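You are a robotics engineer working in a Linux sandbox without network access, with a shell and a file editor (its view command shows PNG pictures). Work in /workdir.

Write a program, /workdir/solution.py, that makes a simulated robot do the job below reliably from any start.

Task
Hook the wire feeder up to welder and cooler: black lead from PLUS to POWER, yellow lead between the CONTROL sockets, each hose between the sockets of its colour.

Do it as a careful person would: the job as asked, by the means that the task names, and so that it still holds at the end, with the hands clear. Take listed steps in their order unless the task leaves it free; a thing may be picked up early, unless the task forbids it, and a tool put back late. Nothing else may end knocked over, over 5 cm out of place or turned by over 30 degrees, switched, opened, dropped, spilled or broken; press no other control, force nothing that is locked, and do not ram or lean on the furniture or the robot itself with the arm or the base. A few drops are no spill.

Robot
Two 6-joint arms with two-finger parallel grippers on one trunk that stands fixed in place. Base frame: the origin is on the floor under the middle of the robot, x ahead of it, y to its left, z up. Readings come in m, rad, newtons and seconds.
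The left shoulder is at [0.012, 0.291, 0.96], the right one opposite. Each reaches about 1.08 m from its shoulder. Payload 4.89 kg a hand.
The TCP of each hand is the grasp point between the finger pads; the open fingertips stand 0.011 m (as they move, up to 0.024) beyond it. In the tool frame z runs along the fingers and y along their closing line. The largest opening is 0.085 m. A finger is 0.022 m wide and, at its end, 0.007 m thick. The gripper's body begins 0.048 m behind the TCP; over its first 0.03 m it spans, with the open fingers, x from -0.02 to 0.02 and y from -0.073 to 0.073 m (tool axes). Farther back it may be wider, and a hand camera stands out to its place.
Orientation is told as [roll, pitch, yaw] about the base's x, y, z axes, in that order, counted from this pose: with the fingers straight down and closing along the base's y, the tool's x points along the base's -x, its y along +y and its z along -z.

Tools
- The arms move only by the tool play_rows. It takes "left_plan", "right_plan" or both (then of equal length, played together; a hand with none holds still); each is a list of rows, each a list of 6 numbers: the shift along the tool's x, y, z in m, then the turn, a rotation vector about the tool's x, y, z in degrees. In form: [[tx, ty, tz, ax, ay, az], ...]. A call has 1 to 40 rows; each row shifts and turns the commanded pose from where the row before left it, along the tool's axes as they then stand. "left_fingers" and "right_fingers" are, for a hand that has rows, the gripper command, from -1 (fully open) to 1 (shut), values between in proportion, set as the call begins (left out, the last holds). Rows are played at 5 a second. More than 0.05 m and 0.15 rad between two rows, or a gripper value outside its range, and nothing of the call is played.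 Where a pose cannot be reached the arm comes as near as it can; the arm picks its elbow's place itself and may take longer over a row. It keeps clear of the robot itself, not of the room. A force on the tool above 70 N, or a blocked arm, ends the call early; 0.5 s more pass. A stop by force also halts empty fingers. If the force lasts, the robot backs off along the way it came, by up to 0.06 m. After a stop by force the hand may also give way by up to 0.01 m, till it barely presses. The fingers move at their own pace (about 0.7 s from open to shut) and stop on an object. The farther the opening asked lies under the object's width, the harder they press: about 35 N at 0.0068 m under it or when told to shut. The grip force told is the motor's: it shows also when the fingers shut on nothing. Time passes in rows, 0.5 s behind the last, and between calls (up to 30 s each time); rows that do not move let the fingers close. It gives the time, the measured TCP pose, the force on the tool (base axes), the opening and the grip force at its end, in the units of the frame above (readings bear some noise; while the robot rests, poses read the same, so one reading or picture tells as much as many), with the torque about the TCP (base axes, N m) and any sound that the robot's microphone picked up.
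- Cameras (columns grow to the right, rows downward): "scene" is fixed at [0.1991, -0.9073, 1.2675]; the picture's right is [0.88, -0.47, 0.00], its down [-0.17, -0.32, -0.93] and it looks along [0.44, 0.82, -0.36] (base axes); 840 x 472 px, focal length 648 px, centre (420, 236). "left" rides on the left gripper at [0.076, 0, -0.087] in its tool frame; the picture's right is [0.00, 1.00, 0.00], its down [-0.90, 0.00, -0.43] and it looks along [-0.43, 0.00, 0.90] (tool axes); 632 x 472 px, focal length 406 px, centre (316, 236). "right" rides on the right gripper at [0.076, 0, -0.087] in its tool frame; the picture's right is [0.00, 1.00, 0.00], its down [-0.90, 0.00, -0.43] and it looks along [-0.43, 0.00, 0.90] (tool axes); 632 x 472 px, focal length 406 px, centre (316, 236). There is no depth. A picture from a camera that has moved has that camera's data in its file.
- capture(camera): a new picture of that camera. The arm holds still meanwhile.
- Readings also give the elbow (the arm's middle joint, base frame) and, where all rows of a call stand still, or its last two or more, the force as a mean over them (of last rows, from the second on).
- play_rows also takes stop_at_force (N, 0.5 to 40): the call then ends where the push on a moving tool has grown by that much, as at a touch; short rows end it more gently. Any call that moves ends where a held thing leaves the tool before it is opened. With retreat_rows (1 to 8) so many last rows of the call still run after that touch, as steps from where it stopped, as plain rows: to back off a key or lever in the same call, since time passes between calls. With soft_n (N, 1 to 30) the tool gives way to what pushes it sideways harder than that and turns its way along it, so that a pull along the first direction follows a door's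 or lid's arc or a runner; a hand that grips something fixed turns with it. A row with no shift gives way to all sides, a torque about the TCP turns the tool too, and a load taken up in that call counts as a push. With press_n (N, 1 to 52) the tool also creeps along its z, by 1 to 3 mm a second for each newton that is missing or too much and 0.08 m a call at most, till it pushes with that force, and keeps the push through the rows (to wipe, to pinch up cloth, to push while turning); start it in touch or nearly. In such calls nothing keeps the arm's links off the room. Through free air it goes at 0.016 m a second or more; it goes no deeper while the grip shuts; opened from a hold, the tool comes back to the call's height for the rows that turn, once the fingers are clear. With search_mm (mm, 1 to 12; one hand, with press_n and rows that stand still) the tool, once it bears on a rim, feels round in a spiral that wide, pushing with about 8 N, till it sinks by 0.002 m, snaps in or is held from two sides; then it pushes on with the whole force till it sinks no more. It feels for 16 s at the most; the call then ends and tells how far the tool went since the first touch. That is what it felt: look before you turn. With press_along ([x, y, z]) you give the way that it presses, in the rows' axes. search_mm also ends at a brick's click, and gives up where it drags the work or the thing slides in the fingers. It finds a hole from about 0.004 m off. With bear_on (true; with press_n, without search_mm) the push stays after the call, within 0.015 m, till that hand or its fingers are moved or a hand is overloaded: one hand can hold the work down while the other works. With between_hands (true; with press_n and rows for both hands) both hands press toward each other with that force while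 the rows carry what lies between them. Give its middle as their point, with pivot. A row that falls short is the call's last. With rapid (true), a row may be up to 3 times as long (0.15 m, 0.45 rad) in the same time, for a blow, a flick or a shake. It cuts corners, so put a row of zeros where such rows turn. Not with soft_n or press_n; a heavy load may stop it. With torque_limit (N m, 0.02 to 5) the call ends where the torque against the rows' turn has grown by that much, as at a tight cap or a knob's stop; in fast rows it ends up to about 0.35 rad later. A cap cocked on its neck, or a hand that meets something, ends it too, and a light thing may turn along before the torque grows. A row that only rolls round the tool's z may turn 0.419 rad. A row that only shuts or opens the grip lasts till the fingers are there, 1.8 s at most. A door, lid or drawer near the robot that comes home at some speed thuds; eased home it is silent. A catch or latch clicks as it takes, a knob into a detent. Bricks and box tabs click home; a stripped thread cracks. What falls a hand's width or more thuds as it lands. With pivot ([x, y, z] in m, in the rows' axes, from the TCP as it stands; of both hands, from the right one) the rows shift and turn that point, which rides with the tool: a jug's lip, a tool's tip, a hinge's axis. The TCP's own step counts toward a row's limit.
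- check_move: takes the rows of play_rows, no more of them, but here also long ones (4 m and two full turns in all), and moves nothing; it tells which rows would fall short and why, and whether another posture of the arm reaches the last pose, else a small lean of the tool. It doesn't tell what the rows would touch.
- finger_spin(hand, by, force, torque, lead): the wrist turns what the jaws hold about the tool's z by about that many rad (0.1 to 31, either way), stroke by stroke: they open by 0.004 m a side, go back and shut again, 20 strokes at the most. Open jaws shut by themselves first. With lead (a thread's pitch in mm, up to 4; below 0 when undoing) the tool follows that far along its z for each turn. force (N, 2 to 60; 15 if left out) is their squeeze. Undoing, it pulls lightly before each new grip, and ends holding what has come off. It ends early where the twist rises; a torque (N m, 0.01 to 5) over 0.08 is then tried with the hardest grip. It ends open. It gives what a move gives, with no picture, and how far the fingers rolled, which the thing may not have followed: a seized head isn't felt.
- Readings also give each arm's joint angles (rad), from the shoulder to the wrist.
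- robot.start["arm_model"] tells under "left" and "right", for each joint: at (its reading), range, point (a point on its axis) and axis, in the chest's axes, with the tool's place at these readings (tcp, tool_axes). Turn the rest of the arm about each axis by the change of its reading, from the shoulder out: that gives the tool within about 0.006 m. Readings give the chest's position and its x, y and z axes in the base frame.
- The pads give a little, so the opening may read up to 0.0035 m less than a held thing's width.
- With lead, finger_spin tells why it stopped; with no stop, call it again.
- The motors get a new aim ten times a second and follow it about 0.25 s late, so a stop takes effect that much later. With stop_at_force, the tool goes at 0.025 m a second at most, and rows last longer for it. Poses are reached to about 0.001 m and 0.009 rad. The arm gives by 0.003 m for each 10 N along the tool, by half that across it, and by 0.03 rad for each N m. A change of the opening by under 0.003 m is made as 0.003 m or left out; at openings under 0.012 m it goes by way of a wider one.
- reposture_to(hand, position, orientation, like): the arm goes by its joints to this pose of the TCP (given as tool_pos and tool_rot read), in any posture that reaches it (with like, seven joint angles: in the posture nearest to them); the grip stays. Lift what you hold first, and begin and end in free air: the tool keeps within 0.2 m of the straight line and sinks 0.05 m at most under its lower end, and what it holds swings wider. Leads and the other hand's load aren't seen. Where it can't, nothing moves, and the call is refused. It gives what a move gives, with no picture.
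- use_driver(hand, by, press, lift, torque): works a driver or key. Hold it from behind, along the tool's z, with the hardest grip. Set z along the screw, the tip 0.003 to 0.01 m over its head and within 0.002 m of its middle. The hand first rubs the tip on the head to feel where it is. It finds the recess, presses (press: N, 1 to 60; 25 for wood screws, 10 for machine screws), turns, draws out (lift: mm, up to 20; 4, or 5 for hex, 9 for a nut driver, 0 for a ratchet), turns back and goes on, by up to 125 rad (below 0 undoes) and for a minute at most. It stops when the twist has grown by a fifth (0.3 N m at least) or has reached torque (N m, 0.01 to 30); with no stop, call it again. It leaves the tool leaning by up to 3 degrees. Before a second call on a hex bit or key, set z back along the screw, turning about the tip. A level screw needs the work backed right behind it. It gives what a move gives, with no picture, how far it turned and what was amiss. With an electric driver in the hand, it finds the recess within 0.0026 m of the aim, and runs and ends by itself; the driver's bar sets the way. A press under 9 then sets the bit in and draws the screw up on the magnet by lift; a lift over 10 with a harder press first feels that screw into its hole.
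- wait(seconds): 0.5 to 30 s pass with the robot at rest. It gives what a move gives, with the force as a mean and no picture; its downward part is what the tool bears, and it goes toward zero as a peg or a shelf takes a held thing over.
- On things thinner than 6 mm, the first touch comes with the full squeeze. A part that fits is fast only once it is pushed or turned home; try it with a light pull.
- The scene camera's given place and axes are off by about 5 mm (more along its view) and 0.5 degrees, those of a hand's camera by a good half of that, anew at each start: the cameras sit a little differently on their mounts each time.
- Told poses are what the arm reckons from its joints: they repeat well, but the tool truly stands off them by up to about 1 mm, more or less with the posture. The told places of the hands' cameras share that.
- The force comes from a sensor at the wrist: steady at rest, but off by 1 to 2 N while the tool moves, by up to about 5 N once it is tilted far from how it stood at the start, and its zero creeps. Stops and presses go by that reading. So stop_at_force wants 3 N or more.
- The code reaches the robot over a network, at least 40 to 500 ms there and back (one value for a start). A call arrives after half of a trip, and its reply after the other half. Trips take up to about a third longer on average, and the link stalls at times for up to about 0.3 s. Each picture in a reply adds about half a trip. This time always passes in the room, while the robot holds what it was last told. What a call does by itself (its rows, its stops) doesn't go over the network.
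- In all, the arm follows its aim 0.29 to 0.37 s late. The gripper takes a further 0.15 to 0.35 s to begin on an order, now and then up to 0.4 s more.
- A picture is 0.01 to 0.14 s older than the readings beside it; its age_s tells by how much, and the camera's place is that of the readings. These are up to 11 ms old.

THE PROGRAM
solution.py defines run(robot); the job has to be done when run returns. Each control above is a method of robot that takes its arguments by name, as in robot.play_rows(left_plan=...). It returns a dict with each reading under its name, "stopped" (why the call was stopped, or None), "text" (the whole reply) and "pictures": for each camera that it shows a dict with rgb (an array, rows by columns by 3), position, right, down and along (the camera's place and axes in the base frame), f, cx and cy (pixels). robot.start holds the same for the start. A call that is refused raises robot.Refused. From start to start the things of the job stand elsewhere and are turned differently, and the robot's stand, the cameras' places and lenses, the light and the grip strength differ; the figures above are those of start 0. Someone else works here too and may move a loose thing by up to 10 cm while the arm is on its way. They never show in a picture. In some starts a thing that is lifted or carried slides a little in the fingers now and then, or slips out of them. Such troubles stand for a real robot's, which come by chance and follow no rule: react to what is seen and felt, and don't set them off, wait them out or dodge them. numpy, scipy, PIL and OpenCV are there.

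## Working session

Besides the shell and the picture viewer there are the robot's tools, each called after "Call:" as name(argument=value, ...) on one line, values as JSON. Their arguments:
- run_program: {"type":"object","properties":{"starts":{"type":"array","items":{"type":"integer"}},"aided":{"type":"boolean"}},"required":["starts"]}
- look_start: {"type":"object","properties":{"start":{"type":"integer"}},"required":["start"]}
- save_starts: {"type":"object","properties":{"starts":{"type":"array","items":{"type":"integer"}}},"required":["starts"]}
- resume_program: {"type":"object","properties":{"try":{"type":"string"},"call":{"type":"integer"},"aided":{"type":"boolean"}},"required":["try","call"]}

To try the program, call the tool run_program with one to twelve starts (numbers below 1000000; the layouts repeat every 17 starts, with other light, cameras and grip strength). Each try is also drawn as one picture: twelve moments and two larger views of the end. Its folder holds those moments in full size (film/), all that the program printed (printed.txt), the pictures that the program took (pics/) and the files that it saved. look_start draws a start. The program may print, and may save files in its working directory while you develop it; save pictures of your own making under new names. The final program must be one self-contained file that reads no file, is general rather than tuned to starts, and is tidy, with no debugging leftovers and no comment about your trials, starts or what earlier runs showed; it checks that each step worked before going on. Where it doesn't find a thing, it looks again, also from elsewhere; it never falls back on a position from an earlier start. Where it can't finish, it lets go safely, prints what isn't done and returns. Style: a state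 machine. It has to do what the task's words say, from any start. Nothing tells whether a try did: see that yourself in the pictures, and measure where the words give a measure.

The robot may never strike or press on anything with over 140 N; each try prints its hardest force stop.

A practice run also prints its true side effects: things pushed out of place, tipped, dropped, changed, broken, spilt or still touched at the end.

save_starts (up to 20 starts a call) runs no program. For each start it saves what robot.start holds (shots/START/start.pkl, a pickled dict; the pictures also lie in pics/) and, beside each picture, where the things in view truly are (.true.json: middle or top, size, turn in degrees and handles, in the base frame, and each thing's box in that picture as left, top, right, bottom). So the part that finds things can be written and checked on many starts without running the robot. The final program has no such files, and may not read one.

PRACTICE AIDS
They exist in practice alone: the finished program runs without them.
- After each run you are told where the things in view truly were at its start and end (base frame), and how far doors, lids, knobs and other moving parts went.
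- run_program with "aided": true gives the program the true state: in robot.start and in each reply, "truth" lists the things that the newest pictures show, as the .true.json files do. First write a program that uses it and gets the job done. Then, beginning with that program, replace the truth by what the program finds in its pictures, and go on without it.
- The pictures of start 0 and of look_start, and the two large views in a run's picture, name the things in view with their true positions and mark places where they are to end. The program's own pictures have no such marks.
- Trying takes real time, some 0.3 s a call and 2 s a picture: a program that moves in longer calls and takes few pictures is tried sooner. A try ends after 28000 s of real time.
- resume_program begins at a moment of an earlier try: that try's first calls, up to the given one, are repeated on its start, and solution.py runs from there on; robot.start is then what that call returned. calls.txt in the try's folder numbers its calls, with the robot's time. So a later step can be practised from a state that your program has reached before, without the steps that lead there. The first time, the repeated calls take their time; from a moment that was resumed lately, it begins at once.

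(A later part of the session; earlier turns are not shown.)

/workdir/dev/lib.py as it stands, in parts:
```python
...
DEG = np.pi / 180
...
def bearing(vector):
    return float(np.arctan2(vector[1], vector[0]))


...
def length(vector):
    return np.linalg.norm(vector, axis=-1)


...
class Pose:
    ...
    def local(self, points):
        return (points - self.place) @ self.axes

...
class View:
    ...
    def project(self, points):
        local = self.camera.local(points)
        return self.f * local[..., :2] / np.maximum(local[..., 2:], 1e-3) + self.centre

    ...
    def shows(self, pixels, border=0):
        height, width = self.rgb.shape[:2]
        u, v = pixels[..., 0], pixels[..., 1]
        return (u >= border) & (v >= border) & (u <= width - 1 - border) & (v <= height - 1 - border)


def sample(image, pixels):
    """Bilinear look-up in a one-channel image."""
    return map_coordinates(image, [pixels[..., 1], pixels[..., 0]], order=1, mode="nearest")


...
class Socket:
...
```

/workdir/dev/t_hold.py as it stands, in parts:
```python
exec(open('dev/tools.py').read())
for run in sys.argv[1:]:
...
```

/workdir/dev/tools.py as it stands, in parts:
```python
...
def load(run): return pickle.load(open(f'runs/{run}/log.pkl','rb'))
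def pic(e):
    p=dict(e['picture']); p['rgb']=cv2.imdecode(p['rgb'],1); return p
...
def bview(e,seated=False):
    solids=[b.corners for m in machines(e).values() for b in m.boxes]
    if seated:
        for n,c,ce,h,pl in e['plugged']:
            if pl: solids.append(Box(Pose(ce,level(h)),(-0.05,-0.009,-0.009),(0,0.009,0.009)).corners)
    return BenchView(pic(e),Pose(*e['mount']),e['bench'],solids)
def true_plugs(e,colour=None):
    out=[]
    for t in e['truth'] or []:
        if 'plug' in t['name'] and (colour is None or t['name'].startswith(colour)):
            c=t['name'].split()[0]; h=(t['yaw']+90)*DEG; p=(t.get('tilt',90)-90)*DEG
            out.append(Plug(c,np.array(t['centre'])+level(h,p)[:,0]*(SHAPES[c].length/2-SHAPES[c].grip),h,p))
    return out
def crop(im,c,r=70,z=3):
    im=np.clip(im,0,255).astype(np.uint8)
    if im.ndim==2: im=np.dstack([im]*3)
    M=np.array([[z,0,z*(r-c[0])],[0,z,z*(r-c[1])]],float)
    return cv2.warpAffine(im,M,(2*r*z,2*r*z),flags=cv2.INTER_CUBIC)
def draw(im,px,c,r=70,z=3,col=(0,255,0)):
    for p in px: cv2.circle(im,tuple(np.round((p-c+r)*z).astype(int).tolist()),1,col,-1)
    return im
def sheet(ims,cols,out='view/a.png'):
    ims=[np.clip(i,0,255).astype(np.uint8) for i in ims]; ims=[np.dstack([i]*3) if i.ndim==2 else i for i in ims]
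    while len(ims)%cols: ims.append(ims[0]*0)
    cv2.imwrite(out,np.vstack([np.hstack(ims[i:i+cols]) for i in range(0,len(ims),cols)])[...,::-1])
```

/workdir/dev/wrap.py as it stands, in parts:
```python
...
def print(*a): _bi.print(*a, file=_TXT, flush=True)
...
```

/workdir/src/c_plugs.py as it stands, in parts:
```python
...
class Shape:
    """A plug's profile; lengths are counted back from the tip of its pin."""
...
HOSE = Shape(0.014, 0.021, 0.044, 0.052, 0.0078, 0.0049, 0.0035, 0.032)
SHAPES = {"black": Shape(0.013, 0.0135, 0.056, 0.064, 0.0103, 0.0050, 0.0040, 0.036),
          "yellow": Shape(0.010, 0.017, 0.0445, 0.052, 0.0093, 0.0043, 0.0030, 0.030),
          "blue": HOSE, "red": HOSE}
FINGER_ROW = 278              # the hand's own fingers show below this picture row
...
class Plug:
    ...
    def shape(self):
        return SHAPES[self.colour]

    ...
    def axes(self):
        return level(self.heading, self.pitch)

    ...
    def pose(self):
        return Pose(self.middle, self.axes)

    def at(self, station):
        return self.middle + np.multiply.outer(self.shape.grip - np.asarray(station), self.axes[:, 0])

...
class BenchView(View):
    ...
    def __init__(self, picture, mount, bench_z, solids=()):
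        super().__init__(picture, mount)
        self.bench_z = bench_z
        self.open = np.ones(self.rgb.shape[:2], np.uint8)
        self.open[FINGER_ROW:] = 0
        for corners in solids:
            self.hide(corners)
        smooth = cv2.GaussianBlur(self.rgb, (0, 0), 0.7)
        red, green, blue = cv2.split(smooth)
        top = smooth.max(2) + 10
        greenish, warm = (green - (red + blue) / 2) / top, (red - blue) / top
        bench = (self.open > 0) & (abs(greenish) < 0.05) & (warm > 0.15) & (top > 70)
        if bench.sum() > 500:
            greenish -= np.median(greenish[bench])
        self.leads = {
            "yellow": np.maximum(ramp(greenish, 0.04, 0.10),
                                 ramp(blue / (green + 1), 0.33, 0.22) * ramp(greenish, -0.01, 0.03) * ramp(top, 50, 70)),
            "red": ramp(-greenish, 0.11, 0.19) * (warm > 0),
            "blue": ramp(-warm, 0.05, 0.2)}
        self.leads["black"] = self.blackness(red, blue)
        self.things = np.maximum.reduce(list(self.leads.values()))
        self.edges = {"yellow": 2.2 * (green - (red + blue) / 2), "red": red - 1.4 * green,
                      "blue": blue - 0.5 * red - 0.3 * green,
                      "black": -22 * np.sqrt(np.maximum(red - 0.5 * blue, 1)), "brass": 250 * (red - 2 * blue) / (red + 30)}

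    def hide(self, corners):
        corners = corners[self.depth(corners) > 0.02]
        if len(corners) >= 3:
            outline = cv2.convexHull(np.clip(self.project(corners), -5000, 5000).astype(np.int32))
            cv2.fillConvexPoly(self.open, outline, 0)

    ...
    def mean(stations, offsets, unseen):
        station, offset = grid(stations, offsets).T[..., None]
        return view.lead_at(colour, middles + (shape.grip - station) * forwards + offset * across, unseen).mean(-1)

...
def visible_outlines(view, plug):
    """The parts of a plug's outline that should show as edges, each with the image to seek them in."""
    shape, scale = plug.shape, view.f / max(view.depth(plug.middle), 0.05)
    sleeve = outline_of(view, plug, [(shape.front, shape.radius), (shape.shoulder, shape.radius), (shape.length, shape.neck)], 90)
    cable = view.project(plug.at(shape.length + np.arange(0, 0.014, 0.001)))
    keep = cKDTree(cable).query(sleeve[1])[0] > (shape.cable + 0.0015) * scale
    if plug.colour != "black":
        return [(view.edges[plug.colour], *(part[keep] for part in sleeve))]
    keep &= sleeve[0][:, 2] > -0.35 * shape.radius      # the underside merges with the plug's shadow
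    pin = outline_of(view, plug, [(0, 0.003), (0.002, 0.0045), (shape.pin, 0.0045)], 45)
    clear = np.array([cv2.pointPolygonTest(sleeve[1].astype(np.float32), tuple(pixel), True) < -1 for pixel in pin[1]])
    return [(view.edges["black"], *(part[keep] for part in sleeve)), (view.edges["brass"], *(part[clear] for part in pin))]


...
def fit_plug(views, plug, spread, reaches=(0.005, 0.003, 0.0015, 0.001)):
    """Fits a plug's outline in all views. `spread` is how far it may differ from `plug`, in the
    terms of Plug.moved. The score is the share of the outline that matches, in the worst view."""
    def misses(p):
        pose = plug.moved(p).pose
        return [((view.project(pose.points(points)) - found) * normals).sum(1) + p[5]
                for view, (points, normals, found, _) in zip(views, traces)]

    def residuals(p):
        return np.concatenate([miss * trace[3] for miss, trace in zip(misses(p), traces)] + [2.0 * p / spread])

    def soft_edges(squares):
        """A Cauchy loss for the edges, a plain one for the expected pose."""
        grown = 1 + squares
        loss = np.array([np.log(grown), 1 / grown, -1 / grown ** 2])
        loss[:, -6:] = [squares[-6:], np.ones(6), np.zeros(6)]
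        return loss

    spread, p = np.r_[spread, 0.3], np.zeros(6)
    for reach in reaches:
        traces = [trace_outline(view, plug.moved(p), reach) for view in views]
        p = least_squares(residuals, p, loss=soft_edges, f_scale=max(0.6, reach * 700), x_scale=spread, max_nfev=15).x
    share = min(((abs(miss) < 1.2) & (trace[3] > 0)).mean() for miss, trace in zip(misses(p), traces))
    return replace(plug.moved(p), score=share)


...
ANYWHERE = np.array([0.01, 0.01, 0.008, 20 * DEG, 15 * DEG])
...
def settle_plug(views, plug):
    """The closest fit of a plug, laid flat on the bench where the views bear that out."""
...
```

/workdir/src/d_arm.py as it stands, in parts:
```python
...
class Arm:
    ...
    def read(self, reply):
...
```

```bash
cd /workdir && cat > dev/t_insp.py <<'E'
exec(open('dev/tools.py').read())
SPREAD=np.array([0.004,0.002,0.002,4*DEG,4*DEG])
for run in sys.argv[1:]:
    L=[e for e in load(run) if e['state']=='inspect']; V=[bview(e) for e in L]; e=L[-1]; out=[]
    for n,c,ce,h,pl in e['plugged']:
        s=Socket(n,c,ce,h); p=s.seated
        idx=[k for k,v in enumerate(V) if v.shows(v.project(p.middle),30) and v.project(p.middle)[1]<FINGER_ROW-25]
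        idx=sorted(idx,key=lambda k:abs(V[k].project(p.middle)[0]-316))[:2]
        T=[t for k in idx for t in true_plugs(L[k],c)]
        t=min(T,key=lambda t:length(t.middle-p.middle))
        f=fit_plug([V[k] for k in idx],p,SPREAD)
        g=lambda q:f"{np.round(p.pose.local(q.at(q.shape.shoulder))[[0,1,2]]*1e3+[(q.shape.shoulder-q.shape.grip)*1e3,0,0],1).tolist()} p{q.pitch/DEG:.0f}".replace(', ',',')
        print(run[2:],n,len(idx),f"sc {f.score:.2f} fit {g(f)} true {g(t)}")
E
python3 dev/t_insp.py 008_start3 008_start4 007_start0 007_start1 007_start2 007_start3
python3 - <<'E'
exec(open('/workdir/dev/tools.py').read())
L=[e for e in load('008_start3') if e['state']=='inspect']
sheet([pic(e)['rgb'][:300] for e in L],2)
E
```

```text
8_start3 welder PLUS 2 sc 0.44 fit [4.0,-0.8,-1.6] p3 true [1.8,-0.6,-1.3] p2
8_start3 feeder POWER 2 sc 0.49 fit [-0.1,0.3,-0.5] p-3 true [1.3,0.6,-1.3] p2
8_start3 welder CONTROL 2 sc 1.00 fit [-1.2,0.3,1.3] p-0 true [0.4,0.0,0.9] p-1
8_start3 feeder CONTROL 2 sc 1.00 fit [-0.4,0.8,0.4] p1 true [1.3,0.0,-0.8] p1
8_start3 feeder OUT 2 sc 1.00 fit [-1.6,-1.0,0.3] p0 true [0.2,-1.8,0.5] p1
8_start3 cooler RETURN 2 sc 1.00 fit [-0.9,1.5,0.2] p0 true [0.7,1.2,0.7] p1
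8_start3 feeder IN 2 sc 1.00 fit [-1.0,0.3,-0.2] p0 true [0.2,-0.5,0.4] p1
8_start3 cooler SUPPLY 2 sc 1.00 fit [-4.2,0.9,-0.5] p1 true [-3.2,0.1,-1.0] p3
8_start4 welder PLUS 2 sc 0.64 fit [-0.2,-0.7,-1.0] p-3 true [-0.8,0.1,-2.3] p2
8_start4 feeder POWER 2 sc 0.45 fit [3.5,0.3,-1.7] p4 true [-0.2,1.9,-2.4] p2
8_start4 welder CONTROL 2 sc 1.00 fit [-1.0,0.1,-0.2] p1 true [-1.5,1.2,-2.2] p2
8_start4 feeder CONTROL 2 sc 1.00 fit [-1.2,0.5,-0.6] p1 true [-1.7,1.0,-2.2] p2
8_start4 feeder OUT 2 sc 1.00 fit [0.1,-0.9,-0.7] p1 true [-0.5,0.4,-1.0] p1
8_start4 cooler RETURN 2 sc 1.00 fit [-1.2,0.9,-0.3] p0 true [-1.2,2.4,-0.9] p1
8_start4 feeder IN 2 sc 1.00 fit [-0.4,-0.1,0.3] p0 true [-0.8,1.2,-0.5] p0
8_start4 cooler SUPPLY 2 sc 1.00 fit [-4.9,0.1,-1.3] p2 true [-5.2,1.6,-2.8] p4
7_start0 welder PLUS 2 sc 0.41 fit [5.2,-1.2,-1.8] p2 true [-3.7,-1.5,-4.3] p5
7_start0 feeder POWER 2 sc 0.41 fit [2.7,0.7,-0.7] p2 true [1.3,1.3,-1.7] p1
7_start0 welder CONTROL 2 sc 1.00 fit [-1.5,-1.4,0.4] p1 true [-0.3,-2.1,-1.6] p1
7_start0 feeder CONTROL 2 sc 1.00 fit [-2.1,-1.8,-0.3] p1 true [-0.6,-1.6,-2.4] p3
7_start0 feeder OUT 2 sc 1.00 fit [-1.0,-0.7,1.1] p-0 true [0.7,-1.4,-0.5] p0
7_start0 cooler RETURN 2 sc 0.97 fit [-0.3,0.8,0.0] p1 true [1.6,0.9,-1.0] p1
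7_start0 feeder IN 2 sc 0.13 fit [-3.5,0.4,-0.7] p0 true [-78.9,26.7,-16.7] p17
7_start0 cooler SUPPLY 2 sc 1.00 fit [-1.9,0.3,0.6] p0 true [-0.4,-0.1,-0.8] p1
7_start1 welder PLUS 2 sc 0.16 fit [3.7,0.3,0.3] p1 true [-109.9,29.0,-34.7] p0
7_start1 feeder POWER 2 sc 0.43 fit [2.5,0.1,-1.0] p1 true [2.0,0.5,-0.2] p1
7_start1 welder CONTROL 2 sc 1.00 fit [-1.1,-0.0,0.1] p1 true [0.4,-0.5,-0.1] p1
7_start1 feeder CONTROL 2 sc 1.00 fit [-0.4,0.6,1.1] p-0 true [1.5,0.6,0.1] p0
7_start1 feeder OUT 2 sc 0.10 fit [-2.5,0.4,-0.8] p0 true [-70.2,-49.1,-37.8] p0
7_start1 cooler RETURN 2 sc 1.00 fit [-0.9,-0.7,-1.0] p1 true [0.6,-1.2,-1.7] p2
7_start1 feeder IN 2 sc 0.13 fit [-3.2,0.3,-0.6] p0 true [-90.8,71.3,-16.4] p-1
7_start1 cooler SUPPLY 2 sc 1.00 fit [0.2,0.4,0.1] p-0 true [1.5,0.1,0.1] p0
7_start2 welder PLUS 2 sc 0.64 fit [0.7,-0.9,-0.8] p-4 true [-1.0,-0.0,-1.7] p1
7_start2 feeder POWER 2 sc 0.47 fit [0.8,0.6,-1.0] p-3 true [-0.0,1.7,-1.9] p1
7_start2 welder CONTROL 2 sc 1.00 fit [0.1,0.4,0.2] p0 true [-0.9,1.7,-0.4] p0
7_start2 feeder CONTROL 2 sc 1.00 fit [-0.5,0.2,-0.4] p1 true [-1.5,1.1,-2.0] p2
7_start2 feeder OUT 2 sc 1.00 fit [0.0,-0.9,-0.1] p0 true [-1.8,0.2,-0.4] p0
7_start2 cooler RETURN 2 sc 1.00 fit [-1.2,1.1,-0.7] p1 true [-2.0,1.9,-0.7] p1
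7_start2 feeder IN 2 sc 1.00 fit [-0.1,-0.4,0.2] p-0 true [-1.3,0.4,-0.6] p1
7_start2 cooler SUPPLY 2 sc 1.00 fit [-0.1,0.7,0.0] p0 true [-1.4,2.0,-0.8] p1
7_start3 welder PLUS 2 sc 0.68 fit [-0.1,-0.8,-0.4] p-4 true [1.7,-0.6,-1.2] p2
7_start3 feeder POWER 2 sc 0.52 fit [1.5,2.4,-1.3] p-0 true [2.6,2.5,-1.2] p2
7_start3 welder CONTROL 2 sc 1.00 fit [-5.4,0.4,-2.5] p4 true [-3.8,-0.3,-4.3] p6
7_start3 feeder CONTROL 2 sc 1.00 fit [2.4,2.1,0.1] p1 true [4.1,1.6,-0.7] p1
7_start3 feeder OUT 2 sc 1.00 fit [1.1,0.7,0.1] p-0 true [2.3,0.7,0.5] p1
7_start3 cooler RETURN 2 sc 0.99 fit [-0.4,1.1,0.1] p0 true [1.5,0.3,0.7] p1
7_start3 feeder IN 2 sc 1.00 fit [2.2,1.5,0.3] p-0 true [3.0,1.0,0.7] p0
7_start3 cooler SUPPLY 2 sc 1.00 fit [-0.3,0.6,0.8] p0 true [1.0,-0.1,0.6] p1
```

View /workdir/view/a.png

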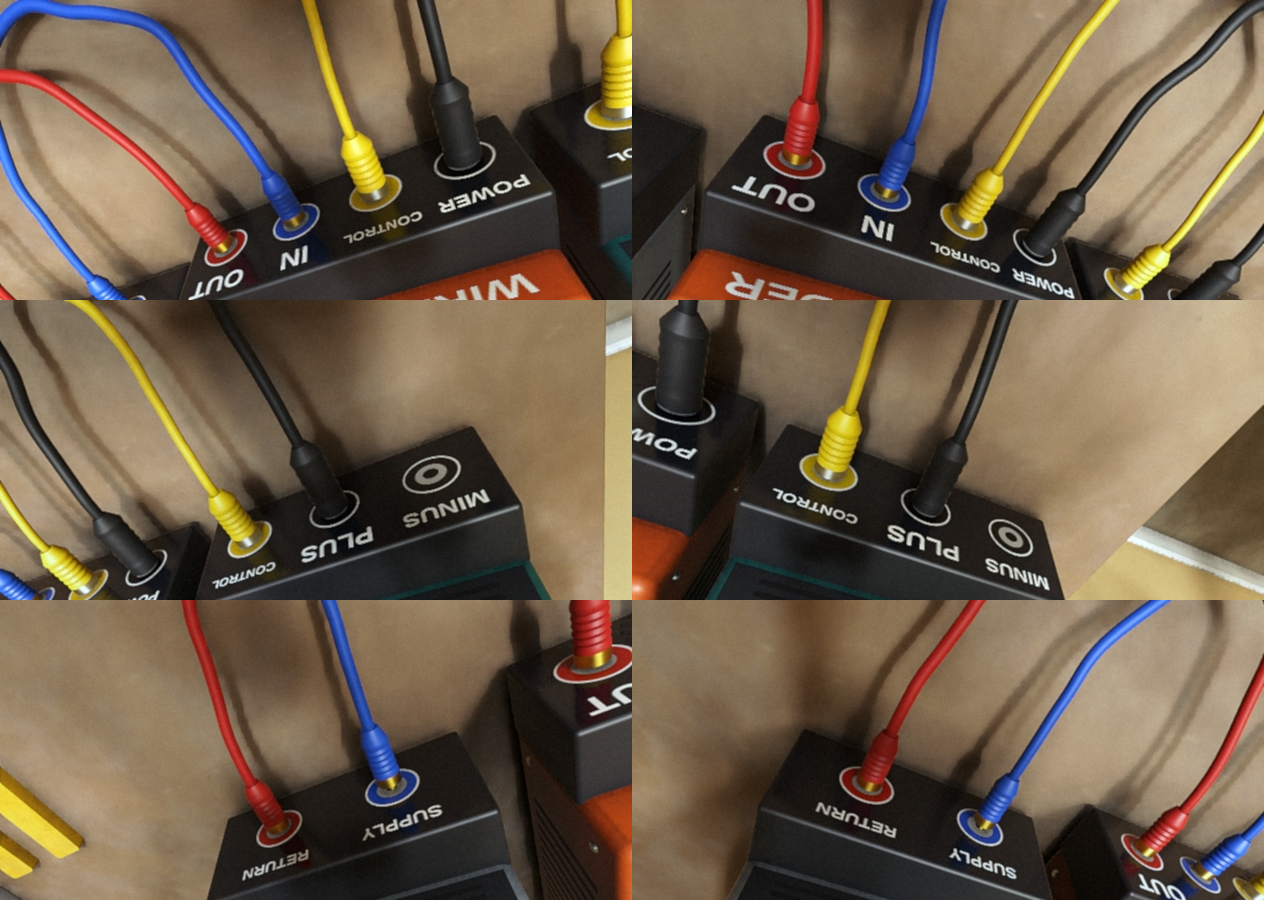

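```bash
cd /workdir && python3 - <<'E'
exec(open('/workdir/dev/tools.py').read())
ims=[]
for run in ('008_start3','008_start4'):
    L=[e for e in load(run) if e['colour']=='black' and e['state'] in('find','carry')]
    for e in L[1:5]:
        v=bview(e); T=true_plugs(e,'black'); t=min(T,key=lambda t:length(v.project(t.middle)-[316,200]))
        c=v.project(t.at(0.032)); g=255*(v.rgb/255)**0.6
        im=crop(g,c,r=80,z=2)
        if e['state']=='find':
            f=settle_plug([v],t)
            for image,pts,flat,n in visible_outlines(v,f): draw(im,flat,c,r=80,z=2)
        ims.append(im)
sheet(ims,4)
E
```

```text
(no output)
```

View /workdir/view/a.png

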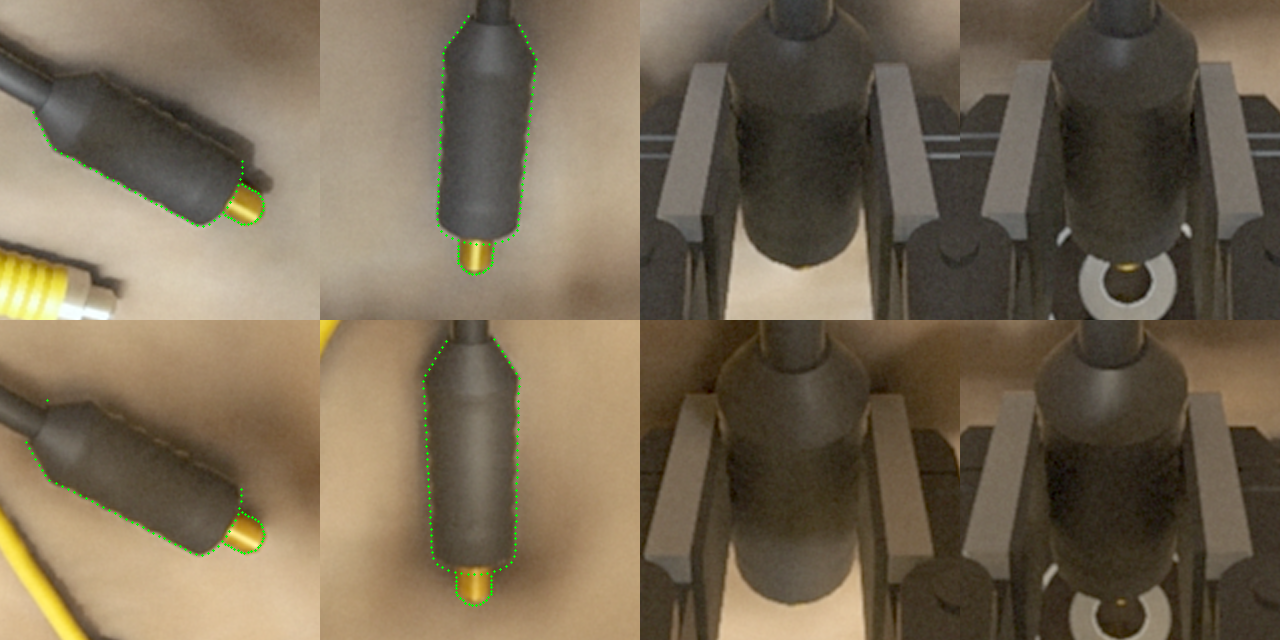

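```bash
cd /workdir && cat > dev/t_cal.py <<'E'
exec(open('dev/tools.py').read())
pairs=[]
for run in ('007_start0','007_start1','007_start2','007_start3','008_start3','008_start4'):
    L=load(run)
    for i in range(2,len(L)):
        o,a,b=L[i-2:i+1]
        if b['colour']!='black' or not all(e['state']=='find' for e in (o,a,b)) or o['pose'][0][2]<1.0 or a['pose'][0][2]>0.98 or b['pose'][0][2]>0.98: continue
        vb=bview(b); t=min(true_plugs(b,'black'),key=lambda t:length(vb.project(t.middle)-[316,130]))
        if abs(t.pitch)<0.01: pairs.append(([bview(a),vb],t))
print(len(pairs))
base=SHAPES['black']
for kw in [{},dict(front=0.0145),dict(front=0.0155),dict(front=0.0145,shoulder=0.055),dict(front=0.0145,shoulder=0.057),dict(front=0.0145,radius=0.0099),dict(front=0.0145,radius=0.0107),dict(front=0.0145,length=0.063,neck=0.006),dict(front=0.0145,length=0.065)]:
    SHAPES['black']=replace(base,**kw); R=[]
    for views,t in pairs:
        f=fit_plug(views,t,ANYWHERE); R.append([f.score,*(t.pose.local(f.middle)*1e3),f.pitch/DEG,(f.middle[2]-views[0].bench_z)*1e3])
    print(kw,np.round(np.mean(R,0),2),np.round(np.std(R,0),2))
E
python3 dev/t_cal.py
```

```text
16
{} [ 0.86 -0.9   0.1  -1.06  2.17  8.62] [0.07 0.81 0.74 0.91 0.89 0.69]
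{'front': 0.0145} [ 0.89 -0.38  0.28 -0.54  0.75  9.14] [0.06 0.8  0.79 0.68 0.36 0.55]
{'front': 0.0155} [ 0.93  0.13  0.4  -0.21 -0.36  9.47] [0.04 0.79 0.84 0.55 0.25 0.54]
{'front': 0.0145, 'shoulder': 0.055} [ 0.9  -0.5   0.32 -0.47  0.73  9.21] [0.05 0.81 0.8  0.61 0.27 0.54]
{'front': 0.0145, 'shoulder': 0.057} [ 0.88 -0.23  0.23 -0.67  0.84  9.01] [0.07 0.81 0.77 0.74 0.51 0.59]
{'front': 0.0145, 'radius': 0.0099} [ 0.97 -0.46  0.39  0.   -0.23  9.69] [0.03 0.8  0.84 0.53 0.25 0.53]
{'front': 0.0145, 'radius': 0.0107} [ 0.85 -0.23 -0.   -1.47  2.11  8.21] [0.06 0.8  0.78 0.99 0.87 0.81]
{'front': 0.0145, 'length': 0.063, 'neck': 0.006} [ 0.88 -0.3   0.26 -0.6   0.79  9.08] [0.06 0.8  0.78 0.7  0.42 0.56]
{'front': 0.0145, 'length': 0.065} [ 0.88 -0.24  0.23 -0.67  0.87  9.01] [0.07 0.81 0.77 0.74 0.48 0.59]
```

```bash
cd /workdir && python3 - <<'E'
import re
p='src/c_plugs.py'; s=open(p).read()
s=s.replace('Shape(0.013, 0.0135, 0.056, 0.064, 0.0103, 0.0050, 0.0040, 0.036)','Shape(0.013, 0.0145, 0.056, 0.064, 0.0100, 0.0050, 0.0040, 0.036)')
s=s.replace('''        self.open = np.ones(self.rgb.shape[:2], np.uint8)
        self.open[FINGER_ROW:] = 0
        for corners in solids:
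            self.hide(corners)
''','''        self.backdrop = np.ones(self.rgb.shape[:2], np.uint8)     # where no solid shows
        for corners in solids:
            self.hide(corners)
        self.open = self.backdrop.copy()
        self.open[FINGER_ROW:] = 0
''')
s=s.replace("cv2.fillConvexPoly(self.open, outline, 0)","cv2.fillConvexPoly(self.backdrop, outline, 0)")
s=s.replace('''    keep &= sleeve[0][:, 2] > -0.35 * shape.radius      # the underside merges with the plug's shadow
''','''    # Black merges with its own shadow underneath and with the machines behind it.
    keep &= (sleeve[0][:, 2] > -0.35 * shape.radius) & (sample(view.backdrop, sleeve[1] + 3 * sleeve[2]) > 0)
''')
s=s.replace('''    clear = np.array([cv2.pointPolygonTest(sleeve[1].astype(np.float32), tuple(pixel), True) < -1 for pixel in pin[1]])
''','''    clear = np.array([cv2.pointPolygonTest(sleeve[1].astype(np.float32), tuple(pixel), True) < -1 for pixel in pin[1]])
    clear &= sample(view.backdrop, pin[1]) > 0
''')
s=s.replace("share = min(((abs(miss) < 1.2) & (trace[3] > 0)).mean() for miss, trace in zip(misses(p), traces))",
 "share = min(((abs(miss) < 1.2) & (trace[3] > 0)).sum() / max(len(miss), 15) for miss, trace in zip(misses(p), traces))")
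open(p,'w').write(s)
E
python3 dev/t_insp.py 008_start3 008_start4 007_start0 007_start1 007_start2 007_start3 | grep -E "PLUS|POWER"
cat > dev/t_hold.py <<'E'
exec(open('dev/tools.py').read())
R={}
for run in sys.argv[1:]:
    L=[e for e in load(run) if e['state'] in ('carry','take') and e['held']]; ref=None
    for e in L:
        key=tuple(e['held'][0])
        if ref==key: continue
        ref=key
        v=bview(e); pose=Pose(*e['pose'])@Pose(*e['held']); c=Plug(e['colour'],pose.place,bearing(pose.axes[:,0]),np.arcsin(pose.axes[2,0]))
        s=fit_plug([v],c,np.array([0.006,0.002,0.004,1*DEG,12*DEG]))
        T=true_plugs(e,c.colour); t=min(T,key=lambda t:length(t.middle-c.middle))
        d=np.r_[s.score,c.pose.local(s.middle)[[0,2]]*1e3,(s.pitch-c.pitch)/DEG,(c.pose.local(s.at(0)))[2]*1e3,(t.pitch-c.pitch)/DEG]
        R.setdefault(c.colour,[]).append(d)
for c,r in R.items(): print(c,len(r),'mean',np.round(np.mean(r,0),1),'sd',np.round(np.std(r,0),1),'max',np.round(np.abs(r).max(0),1),'minscore',np.round(np.min(r,0)[0],2))
E
python3 dev/t_hold.py 008_start3 008_start4 007_start0 007_start1 007_start2 007_start3
```

```text
8_start3 welder PLUS 2 sc 1.00 fit [0.8,-0.9,-1.2] p1 true [1.8,-0.6,-1.3] p2
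8_start3 feeder POWER 2 sc 0.97 fit [0.7,0.8,-1.2] p1 true [1.3,0.6,-1.3] p2
8_start4 welder PLUS 2 sc 0.90 fit [-0.0,-0.7,-1.2] p1 true [-0.8,0.1,-2.3] p2
8_start4 feeder POWER 2 sc 1.00 fit [0.6,1.0,-2.0] p1 true [-0.2,1.9,-2.4] p2
7_start0 welder PLUS 2 sc 0.97 fit [-3.9,-2.0,-3.2] p3 true [-3.7,-1.5,-4.3] p5
7_start0 feeder POWER 2 sc 0.83 fit [0.8,1.1,-0.9] p0 true [1.3,1.3,-1.7] p1
7_start1 welder PLUS 2 sc 0.00 fit [0.0,0.0,-0.0] p0 true [-109.9,29.0,-34.7] p0
7_start1 feeder POWER 2 sc 1.00 fit [1.8,0.2,-0.9] p0 true [2.0,0.5,-0.2] p1
7_start2 welder PLUS 2 sc 1.00 fit [0.9,-0.9,-1.1] p1 true [-1.0,-0.0,-1.7] p1
7_start2 feeder POWER 2 sc 1.00 fit [1.2,0.9,-1.4] p1 true [-0.0,1.7,-1.9] p1
7_start3 welder PLUS 2 sc 1.00 fit [0.2,-0.8,-0.7] p1 true [1.7,-0.6,-1.2] p2
7_start3 feeder POWER 2 sc 0.84 fit [2.2,2.8,-1.4] p1 true [2.6,2.5,-1.2] p2
black 11 mean [ 0.6 -0.2  0.9 -1.   0.3  0.7] sd [0.1 0.8 1.1 3.7 2.4 2.4] max [0.7 1.5 2.8 7.3 7.3 8.2] minscore 0.5
yellow 12 mean [ 0.6  0.7 -0.7  0.6 -0.4 -0.1] sd [0.1 0.5 0.6 2.5 1.9 0. ] max [0.8 1.5 1.5 8.7 5.7 0.2] minscore 0.4
red 11 mean [ 0.8  0.8 -0.7  0.8 -0.3 -0.5] sd [0.1 0.7 0.5 0.7 0.3 1. ] max [0.9 1.8 1.5 1.8 1.  3.4] minscore 0.71
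blue 10 mean [ 0.8  0.5 -0.8  1.5  0.1  0. ] sd [0.1 0.7 0.4 1.  0.6 0.1] max [1.  1.2 1.8 2.7 1.3 0.1] minscore 0.61
```

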